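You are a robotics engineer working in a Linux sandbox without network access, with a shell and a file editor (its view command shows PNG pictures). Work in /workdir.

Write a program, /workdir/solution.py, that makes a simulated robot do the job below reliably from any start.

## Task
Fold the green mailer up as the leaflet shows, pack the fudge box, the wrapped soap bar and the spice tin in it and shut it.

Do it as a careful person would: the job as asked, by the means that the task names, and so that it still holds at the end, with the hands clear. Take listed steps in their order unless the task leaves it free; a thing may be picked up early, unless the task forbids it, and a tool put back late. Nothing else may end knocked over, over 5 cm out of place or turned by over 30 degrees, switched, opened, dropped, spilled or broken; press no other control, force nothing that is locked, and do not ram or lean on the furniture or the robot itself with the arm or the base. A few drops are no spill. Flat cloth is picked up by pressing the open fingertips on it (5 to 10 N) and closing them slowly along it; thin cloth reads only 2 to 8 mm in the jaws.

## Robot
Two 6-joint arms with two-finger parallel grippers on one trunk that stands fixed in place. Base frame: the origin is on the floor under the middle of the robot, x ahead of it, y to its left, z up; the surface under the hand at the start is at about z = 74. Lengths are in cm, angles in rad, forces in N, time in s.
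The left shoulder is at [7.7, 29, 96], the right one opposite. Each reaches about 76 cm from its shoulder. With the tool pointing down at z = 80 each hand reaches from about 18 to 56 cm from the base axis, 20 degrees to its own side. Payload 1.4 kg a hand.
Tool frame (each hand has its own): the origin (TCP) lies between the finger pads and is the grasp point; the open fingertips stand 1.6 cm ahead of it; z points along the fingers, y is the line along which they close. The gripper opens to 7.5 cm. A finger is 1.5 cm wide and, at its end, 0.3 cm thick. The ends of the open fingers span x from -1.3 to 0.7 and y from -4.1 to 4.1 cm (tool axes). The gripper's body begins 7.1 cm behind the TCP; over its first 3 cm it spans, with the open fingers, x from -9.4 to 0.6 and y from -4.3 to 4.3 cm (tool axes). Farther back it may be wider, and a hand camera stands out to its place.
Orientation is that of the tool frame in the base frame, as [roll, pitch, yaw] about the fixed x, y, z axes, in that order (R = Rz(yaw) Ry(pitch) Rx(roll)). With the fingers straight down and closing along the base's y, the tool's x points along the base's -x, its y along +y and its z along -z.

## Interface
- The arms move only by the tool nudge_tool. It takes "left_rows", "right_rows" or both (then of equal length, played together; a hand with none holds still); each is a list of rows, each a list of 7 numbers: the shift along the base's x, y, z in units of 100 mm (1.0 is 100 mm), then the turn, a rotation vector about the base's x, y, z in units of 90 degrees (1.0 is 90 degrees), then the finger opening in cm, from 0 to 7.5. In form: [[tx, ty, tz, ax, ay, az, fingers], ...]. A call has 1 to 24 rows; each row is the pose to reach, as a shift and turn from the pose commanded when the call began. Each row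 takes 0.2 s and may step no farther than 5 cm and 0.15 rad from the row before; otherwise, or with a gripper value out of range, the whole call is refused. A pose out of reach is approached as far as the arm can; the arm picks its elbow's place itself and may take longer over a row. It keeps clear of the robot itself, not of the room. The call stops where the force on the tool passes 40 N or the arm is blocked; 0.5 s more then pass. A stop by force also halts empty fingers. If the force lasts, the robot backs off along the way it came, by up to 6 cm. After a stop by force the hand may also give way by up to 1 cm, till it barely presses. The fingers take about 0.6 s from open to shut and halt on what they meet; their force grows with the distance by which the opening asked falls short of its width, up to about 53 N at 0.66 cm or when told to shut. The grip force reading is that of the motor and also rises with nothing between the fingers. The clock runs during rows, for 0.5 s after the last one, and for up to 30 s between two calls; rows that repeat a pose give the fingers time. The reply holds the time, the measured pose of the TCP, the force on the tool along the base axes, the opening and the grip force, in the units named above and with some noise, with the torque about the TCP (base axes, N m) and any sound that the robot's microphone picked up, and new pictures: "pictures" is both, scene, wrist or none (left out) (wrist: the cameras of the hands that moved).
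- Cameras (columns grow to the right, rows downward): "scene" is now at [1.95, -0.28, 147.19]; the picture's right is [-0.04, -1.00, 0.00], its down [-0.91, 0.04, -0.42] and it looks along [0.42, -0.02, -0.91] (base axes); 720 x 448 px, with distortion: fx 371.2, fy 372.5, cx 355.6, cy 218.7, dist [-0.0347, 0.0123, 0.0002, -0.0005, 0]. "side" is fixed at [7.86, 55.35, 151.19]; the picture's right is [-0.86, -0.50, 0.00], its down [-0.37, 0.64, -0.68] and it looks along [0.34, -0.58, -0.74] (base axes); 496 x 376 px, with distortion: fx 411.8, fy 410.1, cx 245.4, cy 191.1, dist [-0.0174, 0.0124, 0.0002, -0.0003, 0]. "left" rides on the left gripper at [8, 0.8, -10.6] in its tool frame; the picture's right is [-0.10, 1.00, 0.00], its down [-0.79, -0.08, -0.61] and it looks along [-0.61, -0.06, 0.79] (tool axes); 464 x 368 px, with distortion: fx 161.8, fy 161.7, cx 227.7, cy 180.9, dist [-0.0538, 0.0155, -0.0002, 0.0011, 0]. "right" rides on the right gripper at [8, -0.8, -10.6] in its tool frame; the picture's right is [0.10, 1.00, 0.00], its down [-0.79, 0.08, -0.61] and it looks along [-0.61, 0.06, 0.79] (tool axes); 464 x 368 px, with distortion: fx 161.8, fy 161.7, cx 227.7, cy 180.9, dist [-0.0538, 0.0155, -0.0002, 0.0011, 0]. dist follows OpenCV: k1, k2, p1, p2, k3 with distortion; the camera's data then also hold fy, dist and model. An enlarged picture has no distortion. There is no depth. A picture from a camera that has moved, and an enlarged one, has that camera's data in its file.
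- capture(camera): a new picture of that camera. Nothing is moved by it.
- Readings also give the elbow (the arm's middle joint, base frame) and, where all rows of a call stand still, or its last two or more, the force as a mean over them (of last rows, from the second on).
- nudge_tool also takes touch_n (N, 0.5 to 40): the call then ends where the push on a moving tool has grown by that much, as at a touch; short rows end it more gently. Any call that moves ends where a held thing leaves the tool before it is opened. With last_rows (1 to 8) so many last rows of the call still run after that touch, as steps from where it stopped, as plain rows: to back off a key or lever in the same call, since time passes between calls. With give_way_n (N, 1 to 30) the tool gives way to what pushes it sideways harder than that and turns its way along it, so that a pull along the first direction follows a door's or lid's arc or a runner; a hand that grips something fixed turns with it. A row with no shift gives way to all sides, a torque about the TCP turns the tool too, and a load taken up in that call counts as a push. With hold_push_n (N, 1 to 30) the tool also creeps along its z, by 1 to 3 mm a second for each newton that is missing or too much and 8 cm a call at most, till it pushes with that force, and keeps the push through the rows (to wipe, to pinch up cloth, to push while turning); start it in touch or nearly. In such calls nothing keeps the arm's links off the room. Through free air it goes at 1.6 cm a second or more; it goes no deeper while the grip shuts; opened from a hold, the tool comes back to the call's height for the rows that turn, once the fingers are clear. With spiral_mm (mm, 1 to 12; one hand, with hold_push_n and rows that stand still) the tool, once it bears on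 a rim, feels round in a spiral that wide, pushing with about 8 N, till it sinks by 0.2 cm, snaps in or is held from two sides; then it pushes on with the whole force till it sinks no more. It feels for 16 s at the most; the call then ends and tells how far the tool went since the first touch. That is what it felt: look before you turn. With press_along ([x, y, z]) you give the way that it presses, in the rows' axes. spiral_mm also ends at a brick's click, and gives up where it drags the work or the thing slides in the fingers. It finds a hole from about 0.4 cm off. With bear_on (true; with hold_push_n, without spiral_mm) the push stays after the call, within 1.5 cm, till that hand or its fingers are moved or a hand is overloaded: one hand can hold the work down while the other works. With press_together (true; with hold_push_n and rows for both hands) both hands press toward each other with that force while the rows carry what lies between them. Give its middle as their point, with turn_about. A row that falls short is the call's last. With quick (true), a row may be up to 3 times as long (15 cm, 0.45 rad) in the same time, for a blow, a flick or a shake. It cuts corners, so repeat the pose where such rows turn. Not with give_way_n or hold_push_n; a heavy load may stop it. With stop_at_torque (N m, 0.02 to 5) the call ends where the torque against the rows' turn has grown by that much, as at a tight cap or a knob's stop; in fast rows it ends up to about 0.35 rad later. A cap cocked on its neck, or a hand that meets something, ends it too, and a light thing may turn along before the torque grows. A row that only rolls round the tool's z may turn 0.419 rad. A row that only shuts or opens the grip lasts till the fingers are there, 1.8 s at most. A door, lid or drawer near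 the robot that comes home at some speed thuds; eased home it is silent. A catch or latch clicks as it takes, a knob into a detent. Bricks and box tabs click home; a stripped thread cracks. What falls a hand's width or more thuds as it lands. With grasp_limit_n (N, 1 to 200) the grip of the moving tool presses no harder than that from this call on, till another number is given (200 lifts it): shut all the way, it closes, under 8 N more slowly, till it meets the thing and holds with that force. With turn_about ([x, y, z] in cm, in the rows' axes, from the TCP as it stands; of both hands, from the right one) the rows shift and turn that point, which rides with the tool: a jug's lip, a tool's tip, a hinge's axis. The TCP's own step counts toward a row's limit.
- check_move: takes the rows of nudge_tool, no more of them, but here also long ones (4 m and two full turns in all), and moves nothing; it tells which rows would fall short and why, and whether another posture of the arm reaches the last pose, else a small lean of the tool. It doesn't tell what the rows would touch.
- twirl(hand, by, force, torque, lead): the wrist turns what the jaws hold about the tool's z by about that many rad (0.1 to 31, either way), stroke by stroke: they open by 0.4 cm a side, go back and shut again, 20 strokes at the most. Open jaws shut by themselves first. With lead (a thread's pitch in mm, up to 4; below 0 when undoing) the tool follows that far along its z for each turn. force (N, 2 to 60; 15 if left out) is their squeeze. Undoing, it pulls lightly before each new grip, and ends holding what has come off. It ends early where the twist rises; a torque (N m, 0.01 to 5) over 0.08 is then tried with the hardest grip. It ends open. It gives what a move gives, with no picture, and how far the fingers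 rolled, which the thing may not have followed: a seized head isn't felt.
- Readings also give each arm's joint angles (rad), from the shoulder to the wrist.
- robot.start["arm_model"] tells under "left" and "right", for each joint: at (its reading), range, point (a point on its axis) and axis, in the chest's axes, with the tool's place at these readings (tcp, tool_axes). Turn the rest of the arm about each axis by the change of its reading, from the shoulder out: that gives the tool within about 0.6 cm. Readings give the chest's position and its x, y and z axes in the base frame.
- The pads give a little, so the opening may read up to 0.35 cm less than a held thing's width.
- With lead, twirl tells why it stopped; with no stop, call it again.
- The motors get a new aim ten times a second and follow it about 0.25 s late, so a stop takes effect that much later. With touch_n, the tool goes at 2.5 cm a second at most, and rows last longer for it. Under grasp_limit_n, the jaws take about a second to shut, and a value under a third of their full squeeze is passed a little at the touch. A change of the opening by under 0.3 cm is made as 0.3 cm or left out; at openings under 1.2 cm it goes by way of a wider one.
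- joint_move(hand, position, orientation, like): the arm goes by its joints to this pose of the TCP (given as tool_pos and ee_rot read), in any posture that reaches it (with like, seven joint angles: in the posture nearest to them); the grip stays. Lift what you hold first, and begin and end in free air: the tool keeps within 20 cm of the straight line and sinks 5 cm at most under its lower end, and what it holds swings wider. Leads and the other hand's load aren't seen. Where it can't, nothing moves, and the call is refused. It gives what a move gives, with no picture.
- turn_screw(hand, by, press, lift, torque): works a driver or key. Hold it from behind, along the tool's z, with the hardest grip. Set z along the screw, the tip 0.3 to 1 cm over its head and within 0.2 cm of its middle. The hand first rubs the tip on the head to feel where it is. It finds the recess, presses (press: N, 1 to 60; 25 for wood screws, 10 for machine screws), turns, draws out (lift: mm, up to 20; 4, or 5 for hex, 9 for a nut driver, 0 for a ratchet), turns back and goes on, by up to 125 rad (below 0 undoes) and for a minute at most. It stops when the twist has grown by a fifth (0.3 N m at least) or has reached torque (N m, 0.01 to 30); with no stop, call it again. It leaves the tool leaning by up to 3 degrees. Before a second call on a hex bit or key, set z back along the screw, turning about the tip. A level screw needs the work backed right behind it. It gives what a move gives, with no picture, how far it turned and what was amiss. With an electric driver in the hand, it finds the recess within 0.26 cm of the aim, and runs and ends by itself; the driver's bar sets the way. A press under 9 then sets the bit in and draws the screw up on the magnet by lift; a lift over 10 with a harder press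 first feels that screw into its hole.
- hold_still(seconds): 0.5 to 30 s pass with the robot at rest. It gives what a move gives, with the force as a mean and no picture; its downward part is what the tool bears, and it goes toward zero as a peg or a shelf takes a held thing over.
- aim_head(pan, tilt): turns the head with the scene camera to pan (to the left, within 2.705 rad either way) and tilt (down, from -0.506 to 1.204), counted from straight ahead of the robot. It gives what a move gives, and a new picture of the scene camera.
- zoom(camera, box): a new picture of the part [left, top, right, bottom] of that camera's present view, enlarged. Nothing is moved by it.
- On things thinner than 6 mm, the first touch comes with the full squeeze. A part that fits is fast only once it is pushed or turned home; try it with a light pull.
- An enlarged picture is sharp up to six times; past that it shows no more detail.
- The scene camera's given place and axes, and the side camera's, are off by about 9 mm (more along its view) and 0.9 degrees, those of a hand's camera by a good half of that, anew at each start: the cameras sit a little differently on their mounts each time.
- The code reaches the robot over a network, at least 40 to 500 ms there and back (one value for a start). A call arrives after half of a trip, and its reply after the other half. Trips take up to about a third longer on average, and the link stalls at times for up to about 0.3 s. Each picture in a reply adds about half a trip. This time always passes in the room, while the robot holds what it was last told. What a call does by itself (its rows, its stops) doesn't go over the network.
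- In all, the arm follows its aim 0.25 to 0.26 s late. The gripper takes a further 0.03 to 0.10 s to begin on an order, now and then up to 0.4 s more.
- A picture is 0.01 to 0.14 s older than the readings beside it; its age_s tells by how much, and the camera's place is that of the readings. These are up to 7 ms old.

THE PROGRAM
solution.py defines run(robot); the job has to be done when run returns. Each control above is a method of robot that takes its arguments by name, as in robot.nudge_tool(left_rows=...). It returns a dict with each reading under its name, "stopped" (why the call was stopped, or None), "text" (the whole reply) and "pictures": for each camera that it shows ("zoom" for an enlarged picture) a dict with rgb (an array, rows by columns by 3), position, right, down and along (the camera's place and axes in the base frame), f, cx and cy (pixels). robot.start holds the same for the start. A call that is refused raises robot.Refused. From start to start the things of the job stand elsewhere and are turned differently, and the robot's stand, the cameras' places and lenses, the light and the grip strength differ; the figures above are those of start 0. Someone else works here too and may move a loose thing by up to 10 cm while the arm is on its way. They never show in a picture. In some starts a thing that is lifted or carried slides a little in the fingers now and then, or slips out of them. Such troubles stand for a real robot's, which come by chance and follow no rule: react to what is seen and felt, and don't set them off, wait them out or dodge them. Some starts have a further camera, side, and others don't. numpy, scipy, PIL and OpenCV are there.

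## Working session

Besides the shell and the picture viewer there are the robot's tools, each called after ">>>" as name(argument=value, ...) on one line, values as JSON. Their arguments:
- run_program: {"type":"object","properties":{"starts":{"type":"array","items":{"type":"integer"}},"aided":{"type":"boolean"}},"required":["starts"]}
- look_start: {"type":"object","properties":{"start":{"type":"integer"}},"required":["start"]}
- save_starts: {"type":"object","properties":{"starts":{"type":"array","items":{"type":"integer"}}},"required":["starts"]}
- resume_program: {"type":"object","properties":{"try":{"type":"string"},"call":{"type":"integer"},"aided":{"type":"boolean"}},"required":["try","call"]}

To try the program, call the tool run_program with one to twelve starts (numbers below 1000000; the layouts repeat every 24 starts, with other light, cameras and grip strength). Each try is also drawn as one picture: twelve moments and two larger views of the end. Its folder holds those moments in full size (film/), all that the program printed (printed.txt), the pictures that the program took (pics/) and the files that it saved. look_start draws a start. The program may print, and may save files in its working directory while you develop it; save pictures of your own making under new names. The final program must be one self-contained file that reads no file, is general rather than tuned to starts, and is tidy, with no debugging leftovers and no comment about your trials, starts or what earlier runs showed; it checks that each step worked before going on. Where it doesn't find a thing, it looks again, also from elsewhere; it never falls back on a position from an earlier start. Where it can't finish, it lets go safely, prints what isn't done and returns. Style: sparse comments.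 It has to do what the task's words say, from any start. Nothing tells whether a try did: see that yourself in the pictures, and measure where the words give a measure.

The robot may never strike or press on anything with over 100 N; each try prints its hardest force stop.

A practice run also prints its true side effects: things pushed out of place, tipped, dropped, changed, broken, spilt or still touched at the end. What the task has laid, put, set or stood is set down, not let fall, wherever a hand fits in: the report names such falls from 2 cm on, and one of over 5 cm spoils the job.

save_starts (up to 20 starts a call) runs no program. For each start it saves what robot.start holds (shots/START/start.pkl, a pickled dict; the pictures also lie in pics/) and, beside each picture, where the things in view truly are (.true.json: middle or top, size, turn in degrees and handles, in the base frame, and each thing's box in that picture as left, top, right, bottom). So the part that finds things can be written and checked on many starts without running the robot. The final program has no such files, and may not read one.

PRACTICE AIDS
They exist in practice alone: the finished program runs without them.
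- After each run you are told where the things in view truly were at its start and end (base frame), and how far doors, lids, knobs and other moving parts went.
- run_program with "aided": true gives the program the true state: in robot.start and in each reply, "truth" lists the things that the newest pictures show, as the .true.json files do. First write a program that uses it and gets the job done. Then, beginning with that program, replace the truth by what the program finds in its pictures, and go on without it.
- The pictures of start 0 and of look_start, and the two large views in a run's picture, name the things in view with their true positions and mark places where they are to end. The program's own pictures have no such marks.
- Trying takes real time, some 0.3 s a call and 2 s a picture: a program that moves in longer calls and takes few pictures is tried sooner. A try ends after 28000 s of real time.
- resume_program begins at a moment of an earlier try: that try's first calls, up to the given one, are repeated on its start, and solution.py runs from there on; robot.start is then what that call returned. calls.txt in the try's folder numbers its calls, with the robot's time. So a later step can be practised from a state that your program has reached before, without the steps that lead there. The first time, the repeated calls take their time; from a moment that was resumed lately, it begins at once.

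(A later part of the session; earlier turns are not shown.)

```bash
cd /workdir && sed -n 1,330p dev/steps1.py
```

```text
FRONT, INWARD, OUTWARD = A(0, -1, 0), A(-1, 0, 0), A(1, 0, 0)
def lean(tilt, az=0):
    """The fingers' direction for a hand that leans out by tilt: az 0 to its own side, 90 toward the robot."""
    t, a = rad(tilt), rad(az)
    return -A(np.sin(t) * np.cos(a), -np.sin(t) * np.sin(a), np.cos(t))
def slant(out, front):
    return -A(np.tan(rad(out)), -np.tan(rad(front)), 1)
def pad(m, h, u, z, tilt, push=0, press=0, grip=7.5, **k):
    return m.goal(h, A(u, 0, z), lean(tilt), FRONT, grip, A(-push, 0, -press), at=A(0, -grip / 2, 1.6), **k)
def wall_grip(m, h, depth, grip, slope=45, beta=10, **k):
    w = A(np.cos(rad(slope)), 0, np.sin(rad(slope)))
    return m.goal(h, A(16.5, 0, 0.3) + w * (6 - depth), -w * np.cos(rad(beta)) + A(0, 1, 0) * np.sin(rad(beta)), FRONT, grip, **k)
def pitched(m, deg, lift):
    pivot = A(0, 5.65 if deg > 0 else -5.65, 0); R = rot([1, 0, 0], -rad(deg))
    return Mailer(m.origin + m.R @ (pivot - R @ pivot + A(0, 0, lift)), m.R @ R, m.fold)
def park(b):
    b.move(speed=4, **{h: [Goal(A(27, -SIDE[h] * 40, 98), DOWN, 0, by_joints=True)] for h in HANDS})
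def seq(*gs): return {h: [g(h) for g in gs] for h in HANDS}
def drag(b, m, to):
    def at(m, z, press=0, pull=None, **k):
        def goal(h):
            g = m.goal(h, A(10, 0, z), A(0, 0, -1), FRONT, 0, A(0, 0, -press), **k)
            if pull: g.force[:2] = pull[h][:2]
            return g
        return goal
    b.move(speed=4, **seq(at(m, 6, by_joints=True)))
    b.move(speed=1.5, rest=1, **seq(at(m, 0.3), at(m, 0.3, 5)))
    n = 5
    for s in list(np.arange(1, n + 1) / n) + [1.1]:
        k = Mailer.at(*(m.origin + (to.origin - m.origin) * s)[:2], m.turn + (to.turn - m.turn) * s)
        b.move(speed=1.5, **seq(at(k, 0.3, 5, {h: b.arm[h].exerted for h in HANDS})))
    b.move(speed=1.5, **seq(at(k, 0.3), at(k, 5)))
def squeeze(b, m):
    Y = rot([0, 0, 1], rad(9))
    def at(h, u, z, force=(0, 0, 0), tilt=15, **k):
        return m.goal(h, A(u, 0, z), Y @ slant(tilt, -9), Y @ FRONT, 7.5, force, at=A(0, -3.75, 1.6), **k)
    def tip(h): return A(SIDE[h], 1, 1) * (m.R.T @ (b.arm[h].p + b.arm[h].R @ A(0, -3.75 * SIDE[h], 1.6) - m.origin))
    b.move(speed=3, **seq(lambda h: at(h, 24.1, 4, by_joints=True)))
    b.move(speed=1, rest=1, **seq(lambda h: at(h, 24.1, 0), lambda h: at(h, 24.1, 0, (0, 0, -6))))
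    z0 = {h: tip(h)[2] for h in HANDS}; assert max(z0.values()) < 1
    b.move(speed=1, **seq(*[lambda h, u=u, f=f, d=d: at(h, u, z0[h], (-f, 0, -d)) for u, f, d in ((24.1, 0, 1), (22.5, 2, 1.5), (22.5, 6, 2), (22.5, 11, 4))]))
    u0 = {h: tip(h)[0] for h in HANDS}
    print("squeeze", z0, u0)
    def arc(h, deg, push):
        a = rad(deg); along, normal = A(np.cos(a), 0, np.sin(a)), A(-np.sin(a), 0, np.cos(a))
        return at(h, u0[h] - 6.4 * (1 - along[0]), z0[h] + 6.4 * along[2], normal * min(1.2, deg / 10) * (push > 0) - along * push, min(15, 85 - deg))
    b.move(speed=1.5, **seq(*[lambda h, d=d, f=f: arc(h, d, f) for d, f in ((8, 11), (18, 11), (30, 10), (42, 9), (55, 8), (70, 7), (85, 6))]))
    print("lifted", tips(b, m)); b.robot.state()
    b.move(speed=1.5, **seq(lambda h: arc(h, 85, 0), lambda h: pad(m, h, 17.5, 8, 5), lambda h: pad(m, h, 23, 7, 20)))
    print("released", tips(b, m)); b.robot.state()
def take_walls(b, m):
    b.move(speed=2, **seq(lambda h: wall_grip(m, h, -1, 7.5, 50, -12), lambda h: wall_grip(m, h, 4.2, 7.5, 58, -12)))
    b.move(speed=0.7, **seq(lambda h: wall_grip(m, h, 4.2, 7.5, 58, -12), lambda h: wall_grip(m, h, 4.2, 4, 58, -12), lambda h: wall_grip(m, h, 4.2, 0, 58, -12)), rest=2)
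    print("gripped", tips(b, m)); b.robot.state()
def brake(b, edge, y=0):
    def hold(x, pitch, lift, slope, beta, grip=0):
        return lambda h: wall_grip(pitched(Mailer.at(x, y), pitch, lift), h, 4.2, grip, slope, beta)
    x0, x1 = max(31, edge + 13), max(37.5, edge + 16)
    b.move(speed=1.5, **seq(*[hold(np.interp(p, [0, 58], [x0, x1]), -p, np.interp(p, [0, 25, 58], [0.3, -1.3, -1.0]), 50, -12) for p in (0, 12, 25, 42, 58)]))
    print(tips(b, pitched(Mailer.at(x1, y), -58, -1))); see(b, "nose", side=False)
    x2 = max(30, edge + 8)
    b.move(speed=1.5, **seq(hold((x1 + x2) / 2, -30, 1, 50, -12), hold(x2, 0, 0, 55, -12)))
    b.fingers(left=1.5, right=1.5, rest=2)
    b.move(speed=1.5, **seq(hold(x2, 0, 0, 55, 12, 1.5)))
    b.fingers(left=0, right=0, rest=2); b.robot.state()
    b.move(speed=1.5, **seq(*[hold(x2 - p / 25, p, np.interp(p, [0, 25], [0, -0.8]), 65, 12) for p in (0, 15, 33, 52)]))
    print(tips(b, pitched(Mailer.at(x2 - 2, y), 52, -0.8))); b.robot.state()
    x3 = max(32.5, edge + 15)
    b.move(speed=1.5, **seq(hold(x2, 25, 1, 60, 12), hold(x3, 0, 0.3, 42, 12)))
    b.fingers(left=2.5, right=2.5, rest=2)
    m = Mailer.at(x3, y)
    b.move(speed=2, **seq(lambda h: wall_grip(m, h, 2, 3.5, 42, 12), lambda h: wall_grip(m, h, -4, 4, 45, 12)))
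def holder(m, h, u, v, z=0.3, press=0, tilt=(8, 0), x=FRONT, **k):
    return m.goal(h, A(u, v, z), slant(*tilt), x, 0, A(0, 0, -press), **k)
def hold_down(b, m, h, u, v, press=22, **k):
    b.move(speed=3, **{h: [holder(m, h, u + 12, v - 3, 14, by_joints=True, **k), holder(m, h, u, v - 1, 11, **k), holder(m, h, u, v, 2, **k)]})
    b.move(speed=1, **{h: [holder(m, h, u, v, 0.3, 0, **k), holder(m, h, u, v, 0.3, press, **k)]})
    b.hold = holder(m, h, u, v, 0.3, press, **k)
def let_up(b, h, z=12):
    g = b.hold
    b.move(speed=2, **{h: [Goal(g.p, g.R), Goal(g.p - g.R[:, 2] * z, g.R)]})
def raised(g, dz, **k): return Goal(g.p + A(0, 0, dz), g.R, g.grip, **k)
def backed(g, d, **k): return Goal(g.p - g.R[:, 2] * d, g.R, g.grip, **k)
def aside(b, m, h):
    b.move(speed=3, **{h: [m.goal(h, A(20, 0, 14), lean(30), FRONT, 0, by_joints=True)]})
def stroke(m, h, tip, z, x, grip, normal, force, extra=(0, 0, 0), **k):
    g = m.goal(h, tip, z, x, grip, extra, **k)
    g.normal, g.need = m.R @ (normal * A(SIDE[h], 1, 1)), force
    return g
def sweep(b, m, h, path, legs, speed=1.2):
    gain = 1
    for leg in legs:
        goals, holds = [path(d) for d in leg], []
        for g in goals:
            g.force = g.force + g.normal * g.need * gain
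            holds.append(Goal(b.hold.p, b.hold.R, 0, b.hold.force - g.force * A(0.6, 0.6, 0)))
        b.move(speed=speed, **{h: goals, OTHER[h]: holds})
        if g.need: gain = np.clip(b.arm[h].exerted @ g.normal / g.need, 0.8, 1.8)
        print(leg, f"gain {gain:.1f}", tips(b, m)); b.robot.state()
def slack(g): return Goal(g.p, g.R, g.grip)
def front_sweep(m, h, deg, gap=0, **k):
    a = rad(deg); along, normal = A(0, -np.cos(a), np.sin(a)), A(0, np.sin(a), np.cos(a))
    hinge = A(5, -5.65, 0.15); tilt = np.interp(deg, [60, 150], [18, 8]); below = min(1.6, 6.3 * np.sin(rad(m.fold["front"])))
    tip = hinge + along * 6.3 + below * A(0, np.tan(rad(tilt)), -1) if deg < 72 else hinge + along * 4.65 - normal * 0.2
    grip = np.interp(deg, [50, 100], [7.5, 4])
    return stroke(m, h, tip - A(0, gap, 0), slant(np.interp(deg, [20, 110], [14, 27]), tilt), OUTWARD, grip, normal,
                  np.interp(deg - m.fold["front"], [0, 15, 60, 80], [0, 4.2, 4.5, 5.5]), -along * np.interp(deg, [30, 60], [6, 0]), at=A(0, grip / 2, 1.6), **k)
def back_sweep(m, h, deg, r=13, u=None, gap=0, **k):
    a = rad(deg); along, normal = A(0, np.cos(a), np.sin(a)), A(0, -np.sin(a), np.cos(a))
    off = np.interp(deg, [20, 70, 110], [2.6, 1.2, 0.6]) + gap; tilt = np.interp(deg, [20, 70, 120, 160], [58, 55, 40, 25])
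    az = np.interp(deg, [20, 60, 110, 150], [5, -10, -10, 0]); u = u or np.interp(deg, [20, 70, 120], [10.5, 7, 3])
    tip = A(u, 5.65, 0.15) + along * r - normal * off; tip[2] = max(tip[2], 1.5)
    return stroke(m, h, tip, lean(tilt, az), FRONT, 0, normal, 27 / r, **k)
def fold_front(b, m):
    hold_down(b, m, "left", 4, 1.2, 28, tilt=(18, 0))
    m = see(b, "held", side=False); d0 = m.fold["front"]
    g = slack(front_sweep(m, "right", d0, 1.8))
    b.move(speed=3, right=[raised(g, 9, by_joints=True), g])
    sweep(b, m, "right", lambda d: front_sweep(m, "right", d), ((d0, 27, 38), (50, 62), (72, 85), (100, 115), (130, 142)), 1)
    see(b, "front flat")
    g = slack(front_sweep(m, "right", 73, 1.5))
    b.move(speed=2, right=[slack(front_sweep(m, "right", d)) for d in (120, 90, 73)] + [g, raised(g, 8)])
    aside(b, m, "right"); let_up(b, "left")
def raise_back(b, m):
    hold_down(b, m, "left", 5.5, -2.5, 22, tilt=(5, 3), x=OUTWARD)
    m = see(b, "held", side=False); d0 = m.fold["back"]
    g = slack(back_sweep(m, "right", d0, u=16.5, gap=0.3))
    b.move(speed=3, right=[raised(g, 12, by_joints=True), g])
    def path(d): return back_sweep(m, "right", d, u=np.interp(d, [20, 60], [9, 6.5]))
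    b.move(speed=1.5, right=[slack(path(d0))])
    sweep(b, m, "right", path, ((35, 50), (65, 80), (92, 102)))
    g = slack(back_sweep(m, "right", 48, u=18))
    b.move(speed=2.5, right=[slack(path(d)) for d in (85, 65, 48)] + [g, raised(g, 5)])
    aside(b, m, "right"); let_up(b, "left")
def fold_back(b, m):
    hold_down(b, m, "left", 15.6, -1, 22, tilt=(32, 0))
    m = see(b, "held", side=False); d0 = m.fold["back"]
    g = slack(back_sweep(m, "right", d0 + 5, 11, u=17, gap=1))
    b.move(speed=3, right=[raised(g, 5, by_joints=True), g])
    def path(d): return back_sweep(m, "right", d, np.interp(d, [60, 80, 110, 150], [11, 13, 13, 9.5]))
    sweep(b, m, "right", path, ((d0 + 5, 75, 90), (105, 120), (135, 147)))
    see(b, "back flat")
    g = slack(back_sweep(m, "right", 72, 11, u=17))
    b.move(speed=2.5, right=[slack(path(d)) for d in (135, 115, 95, 72)] + [g])
    aside(b, m, "right"); let_up(b, "left")
def shove(b, m, to):
    hold_down(b, m, "left", 0, 0, 6)
    for s in (0.35, 0.7, 1, 1):
        b.hold = g = holder(Mailer(m.origin + (to - m.origin) * s, m.R), "left", 0, 0, press=6); g.force[:2] = b.arm["left"].exerted[:2]
        b.move(speed=1.5, left=[g])
    let_up(b, "left")
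def ear_sweep(m, h, wall, deg, d=3.8, gap=0, give=1, **k):
    s = 1 if wall == "back" else -1
    w = rad(m.fold[wall] + np.interp(deg, [0, 20, 60, 100, 140], [0, 10, 8, 0, -8]) * give); e = rad(deg)
    up, inner = A(0, s * np.cos(w), np.sin(w)), A(0, -s * np.sin(w), np.cos(w))
    along, normal = OUTWARD * np.cos(e) + inner * np.sin(e), inner * np.cos(e) - OUTWARD * np.sin(e)
    tip = A(9.5, s * 5.65, 0.15) + up * 2.2 + along * d - normal * (0.6 + gap)
    if wall == "back":
        z, x = slant(np.interp(deg, [0, 90], [42, 33]), np.interp(deg, [-30, 10, 90], [-15, 0, 36])), FRONT
    else:
        a = rad(np.clip(deg, 30, 90))
        z, x = slant(np.interp(deg, [-30, 0, 90], [5, 10, 25]), np.interp(deg, [0, 90], [10, 12])), A(-np.cos(a), -np.sin(a), 0)
    return stroke(m, h, tip, z, x, 0, normal, 2, **k)
def fold_ear(b, m, h, wall):
    g = slack(ear_sweep(m, h, wall, 0, gap=1.5))
    b.move(speed=3, **{h: [backed(g, 8, by_joints=True), g]})
    sweep(b, m, h, lambda d: ear_sweep(m, h, wall, d), ((0, 20, 45), (70, 90), (115, 135, 146)))
    see(b, "ear flat", 18)
    gs = [slack(ear_sweep(m, h, wall, d, give=0)) for d in (120, 95, 70)]
    b.move(speed=2, **{h: gs + [backed(gs[-1], 8)]})
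INBOX = NEAR = dict(tilt=(18, 4), x=OUTWARD)
def shove(b, m, to, u=5, **k):
    hold_down(b, m, "left", u, -0.5, 6, **k)
    for s in (0.35, 0.7, 1, 1):
        b.hold = g = holder(Mailer(m.origin + (to - m.origin) * s, m.R), "left", u, -0.5, press=6, **k); g.force[:2] = b.arm["left"].exerted[:2]
        b.move(speed=1.5, left=[g])
def uz(deg): return A(np.cos(rad(deg)), 0, np.sin(rad(deg)))
def tilted(out, front):
    R = rot([0, 1, 0], rad(out)) @ rot([1, 0, 0], rad(front))
    return R @ A(0, 0, -1), R @ FRONT
def lift_side(b, m, h):
    def at(deg, slope, d, grip, need=0):
        tip = A(9.8, 0, 0.15) + uz(deg) * 6.77 + uz(slope) * d
        return m.goal(h, tip, *tilted(90 - slope, 25), grip, uz(deg + 90) * need)
    g = at(0, 44, 8, 5)
    b.move(speed=3, **{h: [raised(g, 5, by_joints=True), g]})
    b.move(speed=1.5, rest=3, **{h: [at(0, 46, 5, 4.5), at(0, 48, 2.8, 1.5), at(0, 48, 2.8, 0)]}); print(tips(b, m)); b.robot.state()
    b.move(speed=1.5, **{h: [at(d, s, 2.8, 0, 2) for d, s in ((10, 50), (30, 60), (50, 70), (70, 82), (92, 92))]}); print(tips(b, m)); b.robot.state()
    b.move(speed=2, **{h: [at(70, 82, 2.8, 0), at(50, 75, 2.8, 0), at(50, 75, 2.8, 4), at(50, 75, 8, 4.5)]}); print(tips(b, m)); b.robot.state()
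def fold_side(b, m, h):
    def at(u, z, out, grip, fu=0, fz=0):
        return m.goal(h, A(u, -0.6, z), *tilted(out, 27), grip, A(fu, 0, fz), at=A(0, -grip / 2, 1.6))
    b.move(speed=3, **{h: [at(23, 9, 40, 4.5), at(20.5, 3.5, 55, 4.5)]})
    for leg in ([(13.2, 3.4, 55, 4.5, -1.5, 0)], [(11.5, 4.4, 42, 4.5, -2, -1)], [(10.1, 4.6, 28, 4.5, -2, -2)], [(10.1, 4, 10, 4.5, -1, -4)], [(10.1, 3, 3, 3.8, 0, -4)], [(10.1, 2.2, 0, 2.5, 0, -3)], [(10.1, 2.2, 0, 0.5, 0, -2)] * 3):
        b.move(speed=1, **{h: [at(*p) for p in leg]}); print(tips(b, m)); b.robot.state()
    see(b, "pinched", 18); checkpoint(b, "pinched")
    b.move(speed=1, **{h: [at(10.8, 2.2, 0, 2.5), at(10.8, 10, 0, 2.5)]})

def fold_front(b, m):
    hold_down(b, m, "left", 4, 1.2, 28, tilt=(18, 0))
    m = see(b, "held", side=False); d0 = m.fold["front"]
    g = slack(front_sweep(m, "right", d0, 1.8))
    b.move(speed=3, right=[raised(g, 9, by_joints=True), g])
    sweep(b, m, "right", lambda d: front_sweep(m, "right", d), ((d0, 27, 38), (50, 62), (72, 85), (100, 115), (130, 142)), 1)
    def press(d, f):
        g = front_sweep(m, "right", d); g.force = m.R @ A(0, 0.1 * f, -f); return g
    b.move(right=[press(142, 10)]); let_up(b, "left")
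    b.move(speed=1, rest=5, right=[press(150, 20), press(158, 27)]); print(tips(b, m)); b.robot.state()
    g = slack(front_sweep(m, "right", 80, 1.5))
    b.move(speed=2, right=[press(145, 8)] + [slack(front_sweep(m, "right", d)) for d in (120, 100, 80)] + [g, raised(g, 8)])
    aside(b, m, "right")
def back_press(m, d, r, f):
    a = rad(d); return holder(m, "right", 3, 5.65 + r * np.cos(a), 0.5 + r * np.sin(a), f, tilt=(15, -3))
def fold_back(b, m):
    hold_down(b, m, "left", 15.6, -1, 22, tilt=(32, 0))
    m = see(b, "held", side=False); d0 = m.fold["back"]
    g = slack(back_sweep(m, "right", d0 + 5, 11, u=17, gap=1))
    b.move(speed=3, right=[raised(g, 5, by_joints=True), g])
    def path(d): return back_sweep(m, "right", d, np.interp(d, [60, 80, 110, 135], [11, 13, 13, 9.5]))
    sweep(b, m, "right", path, ((d0 + 5, 75, 90), (105, 120, 135)))
    b.move(speed=1, rest=1, right=[back_press(m, 138, 7, 2), back_press(m, 139, 4.6, 3)]); print(tips(b, m)); b.robot.state()
    b.move(speed=1, rest=6, right=[back_press(m, 145, 5, 18), back_press(m, 150, 5, 24)]); print(tips(b, m)); b.robot.state()
    see(b, "back flat")
    g = slack(back_sweep(m, "right", 80, 11, u=17))
    b.move(speed=2, right=[back_press(m, 140, 4.8, 4), back_press(m, 132, 8, 0)] + [slack(path(d)) for d in (115, 95, 80)] + [g])
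    aside(b, m, "right"); let_up(b, "left")
def fold_ear(b, m, h, wall):
    e0 = m.fold[f"{h} {wall} ear"]
    g = slack(ear_sweep(m, h, wall, e0, gap=1.5))
    b.move(speed=3, **{h: [backed(g, 8, by_joints=True), g]})
    sweep(b, m, h, lambda d: ear_sweep(m, h, wall, d), ((e0, 20, 45), (70, 90, 115, 135)))
    gs = [slack(ear_sweep(m, h, wall, d, give=0)) for d in (115, 90, 65)]
    b.move(speed=2, **{h: gs + [backed(gs[-1], 8)]})
def nudge_walls(b, m, h):
    def front(v, z=4.5, f=0): return m.goal(h, A(6, v, z), slant(20, 10), FRONT, 0, A(0, f, 0))
    b.move(speed=3, **{h: [front(-10, 11), front(-10)]})
    b.move(speed=1.5, **{h: [front(-5.3, f=2)]}); print(tips(b, m)); b.robot.state()
    b.move(speed=2.5, **{h: [front(-8), front(-8, 11)]})
    g = slack(back_sweep(m, h, 62, 10, u=18))
    b.move(speed=3, **{h: [raised(g, 2, by_joints=True), slack(back_sweep(m, h, 62, 10, u=8))]})
    b.move(speed=1.5, **{h: [back_sweep(m, h, d, 11, u=8) for d in (75, 93)]}); print(tips(b, m)); b.robot.state()
    b.move(speed=2.5, **{h: [slack(back_sweep(m, h, 72, 11, u=8)), slack(back_sweep(m, h, 72, 11, u=19))]})
def wing_hook(m, h, deg, u=10, r=12, f=0, grip=7.5, **k):
    a = rad(deg); along, normal = A(0, np.cos(a), np.sin(a)), A(0, -np.sin(a), np.cos(a))
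    return m.goal(h, A(u, 5.65, 0.15) + along * r - normal * 0.3, lean(58, 8), A(0.5, -0.6, 1), grip, normal * f, at=A(0, grip / 2, 1.6), **k)
def nudge_walls(b, m, h):
    def front(v, z=4.5, f=0): return m.goal(h, A(6, v, z), slant(20, 10), FRONT, 0, A(0, f, 0))
    b.move(speed=3, **{h: [front(-10, 11), front(-10)]})
    b.move(speed=1.5, **{h: [front(-5.3, f=2)]}); print(tips(b, m)); b.robot.state()
    b.move(speed=2.5, **{h: [front(-8), front(-8, 11)]})
    aside(b, m, h)
    d0 = m.fold["back"] - 14
    b.move(speed=3, **{h: [wing_hook(m, h, d0, 18, by_joints=True), wing_hook(m, h, d0)]})
    b.move(speed=1.5, **{h: [wing_hook(m, h, d, f=1) for d in (80, 95)]}); print(tips(b, m)); b.robot.state()
    b.move(speed=2.5, **{h: [wing_hook(m, h, 74), wing_hook(m, h, 74, 19)]})
    aside(b, m, h)
def ear_sweep(m, h, wall, deg, gap=0, give=1, **k):
    d = np.interp(deg, [0, 40, 100, 150], [3.4, 2.8, 2.8, 3.5])
    s = 1 if wall == "back" else -1
    w = rad(m.fold[wall] + np.interp(deg, [0, 20, 60, 100, 140, 175], [0, 3, 3, 0, -6, -14]) * give); e = rad(deg)
    up, inner = A(0, s * np.cos(w), np.sin(w)), A(0, -s * np.sin(w), np.cos(w))
    along, normal = OUTWARD * np.cos(e) + inner * np.sin(e), inner * np.cos(e) - OUTWARD * np.sin(e)
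    tip = A(9.5, s * 5.65, 0.15) + up * np.interp(deg, [90, 150], [2.2, 1.5]) + along * d - normal * (0.6 + gap)
    if wall == "back":
        z, x = slant(np.interp(deg, [0, 90, 170], [42, 33, 36]), np.interp(deg, [-30, 10, 90, 170], [-15, 0, 36, 32])), FRONT
    else:
        a = rad(np.clip(deg, 30, 90))
        z, x = slant(np.interp(deg, [-30, 0, 90], [5, 10, 25]), np.interp(deg, [0, 90, 170], [10, 12, 5])), A(-np.cos(a), -np.sin(a), 0)
    return stroke(m, h, tip, z, x, 0, normal, np.interp(deg, [60, 130, 175], [1.3, 2, 3]), **k)
def fold_ear(b, m, h, wall):
    e0 = m.fold[f"{h} {wall} ear"]
    g = slack(ear_sweep(m, h, wall, e0, gap=1.5))
    b.move(speed=3, **{h: [backed(g, 8, by_joints=True), g]})
    sweep(b, m, h, lambda d: ear_sweep(m, h, wall, d), ((e0, 20, 45), (70, 90, 115, 135), (155, 170), (182, 182)))
    see(b, "ear flat", 18)
    gs = [slack(ear_sweep(m, h, wall, d, give=0)) for d in (150, 125, 100, 78)]
    b.move(speed=2, **{h: gs + [backed(gs[-1], 8)]})
def fold_ear(b, m, h, wall):
    e0 = m.fold[f"{h} {wall} ear"]
    g = slack(ear_sweep(m, h, wall, e0, gap=1.5))
    b.move(speed=3, **{h: [backed(g, 8, by_joints=True), g]})
    sweep(b, m, h, lambda d: ear_sweep(m, h, wall, d), ((e0, 20, 45, 70), (90, 115, 135), (150, 162)))
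    gs = [slack(ear_sweep(m, h, wall, d, give=0)) for d in (150, 125, 100, 78)]
    b.move(speed=2, **{h: gs + [backed(gs[-1], 8)]})
def fold_side(b, m, h):
    def at(u, z, out, grip, fu=0, fz=0):
        return m.goal(h, A(u, -0.6, z), *tilted(out, 27), grip, A(fu, 0, fz), at=A(0, -grip / 2, 1.6))
    b.move(speed=3, **{h: [at(23, 9, 40, 4.5), at(20.5, 3.5, 55, 4.5)]})
    for leg in ([(13.6, 3.4, 55, 4.5, -1.5, 0)], [(12, 4.2, 42, 4.5, -1.5, -1)], [(10.6, 4.4, 28, 4.5, -1.5, -2)], [(10.3, 3.8, 10, 4.5, -1, -4)], [(10.1, 3, 3, 3.8, 0, -4)], [(10.1, 2.2, 0, 2.5, 0, -3)], [(10.1, 2.2, 0, 1.3, 0, -2)] * 3):
        b.move(speed=1, **{h: [at(*p) for p in leg]}); print(tips(b, m)); b.robot.state()
    checkpoint(b, "pinched")
    for grip, fz in ((0.9, -8), (0, -2), (0, -14), (0, -24)):
        g = at(9.95, 2.2, 0, 0.9, 0, fz); g.grip = grip
        b.move(speed=1, rest=4, **{h: [g]}); print(grip, tips(b, m), b.reply[h + "_gripper_force"]); b.robot.state()
    see(b, "pinched", 18)
    b.move(speed=1, **{h: [at(10.1, 2.2, 0, 1), at(10.8, 2.2, 0, 2.5), at(10.8, 10, 0, 2.5)]})
def fold_side(b, m, h):
    def at(u, z, out, grip, fu=0, fz=0, by=-1):
        return m.goal(h, A(u, 0.3, z), *tilted(out, 27), grip, A(fu, 0, fz), at=A(0, by * grip / 2, 1.6))
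    def tips2():
        a = b.arm[h]; return [np.round((A(SIDE[h], 1, 1) * (m.R.T @ (a.p + a.R @ A(0, k * SIDE[h] * a.width / 2, 1.6) - m.origin)))[::2], 1) for k in (1, -1)], np.round(m.R.T @ a.exerted), round(a.width, 1)
    b.move(speed=3, **{h: [at(23, 9, 40, 3.4), at(20.5, 4.5, 50, 3.4)]})
    for leg in ([(10.2, 7.0, 48, 3.4, -2, 0, 1)], [(9.6, 7.0, 45, 3.4, -7, -6, 1)], [(9.3, 6.9, 45, 3.4, -9, -11, 1)], [(9.3, 6.8, 45, 3.4, -8, -16, 1)], [(9.2, 6.4, 45, 3.4, -6, -17, 1)] * 3, [(9, 6.3, 45, 3.4, -5, -15, 1)], [(8.2, 6.1, 42, 3.2, -3, -10, 1)],
                [(10.1, 3.6, 28, 3, -1.5, -7)], [(10.1, 3, 10, 2.6, -1, -5)], [(10.1, 2.2, 0, 2.2, 0, -3)], [(10.1, 2.2, 0, 1.3, 0, -2)] * 3, [(10.1, 2.2, 0, 0.6, 0, -2)] * 3):
        b.move(speed=0.5, **{h: [at(*p) for p in leg]}); print(*tips2(), sorted(short(n) for n in b.robot.fresh if n in ("front", "back"))); b.robot.state()
    see(b, "pinched", 18); checkpoint(b, "pinched")
    b.move(speed=1, **{h: [at(10.1, 2.2, 0, 1), at(10.8, 2.2, 0, 2.5), at(10.8, 10, 0, 2.5)]})
PALM = A(0.6, 0, -7.1)
def seat(b, m, h):
    def at(v, z, tilt, grip, fz=0): return m.goal(h, A(9.55, v, z), *tilted(0, tilt), grip, A(0, 0, fz))
    def show():
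        a = b.arm[h]; print("palm", np.round(m.R.T @ (a.p + a.R @ PALM - m.origin), 1), tips(b, m), b.reply[h + "_gripper_force"]); b.robot.state()
    b.fingers(**{h: 1.5})
    b.move(speed=1, **{h: [at(1.5, 2.5, 38, 1.5), at(3.2, 2.5, 49, 1.5)]}); show()
    b.arm[h].contact = PALM
    b.fingers(**{h: 1.2}); show()
    for fz, grip in ((-6, 1.2), (-13, 1.2), (-20, 1.2), (-20, 0.6), (-20, 1.2)):
        b.move(speed=1, rest=4, **{h: [at(3.2, 1.4, 49, grip, fz)]}); show()
    see(b, "seated", 18)
    b.move(speed=1, **{h: [at(3.2, 1.6, 49, 1.2)]}); b.arm[h].contact = TIP
    b.fingers(**{h: 2.5})
    b.move(speed=1.5, **{h: [at(0, 4, 35, 2.5), at(-2, 10, 30, 2.5)]})
def roll_side(b, m, h):
    def at(u, z, out, grip, fu=0, fz=0):
        return m.goal(h, A(u, 0.3, z), *tilted(out, 27), grip, A(fu, 0, fz), at=A(0, -grip / 2, 1.6))
    b.move(speed=3, **{h: [at(23, 9, 40, 4.5), at(20.5, 4, 55, 4.5)]})
    for leg in ([(13.6, 4, 55, 4.5, -1.5, 0)], [(12, 4.6, 42, 4.5, -1.5, -1)], [(10.6, 4.6, 28, 4.5, -1.5, -2)], [(10.3, 3.8, 10, 4.5, -1, -4)], [(10.1, 3, 3, 3.8, 0, -4)], [(10.1, 2.4, 0, 2.5, 0, -3)], [(10.1, 2.4, 0, 1.3, 0, -2)] * 3):
        b.move(speed=1, **{h: [at(*p) for p in leg]}); print(tips(b, m, [h])); b.robot.state()
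    checkpoint(b, "pinched")
```

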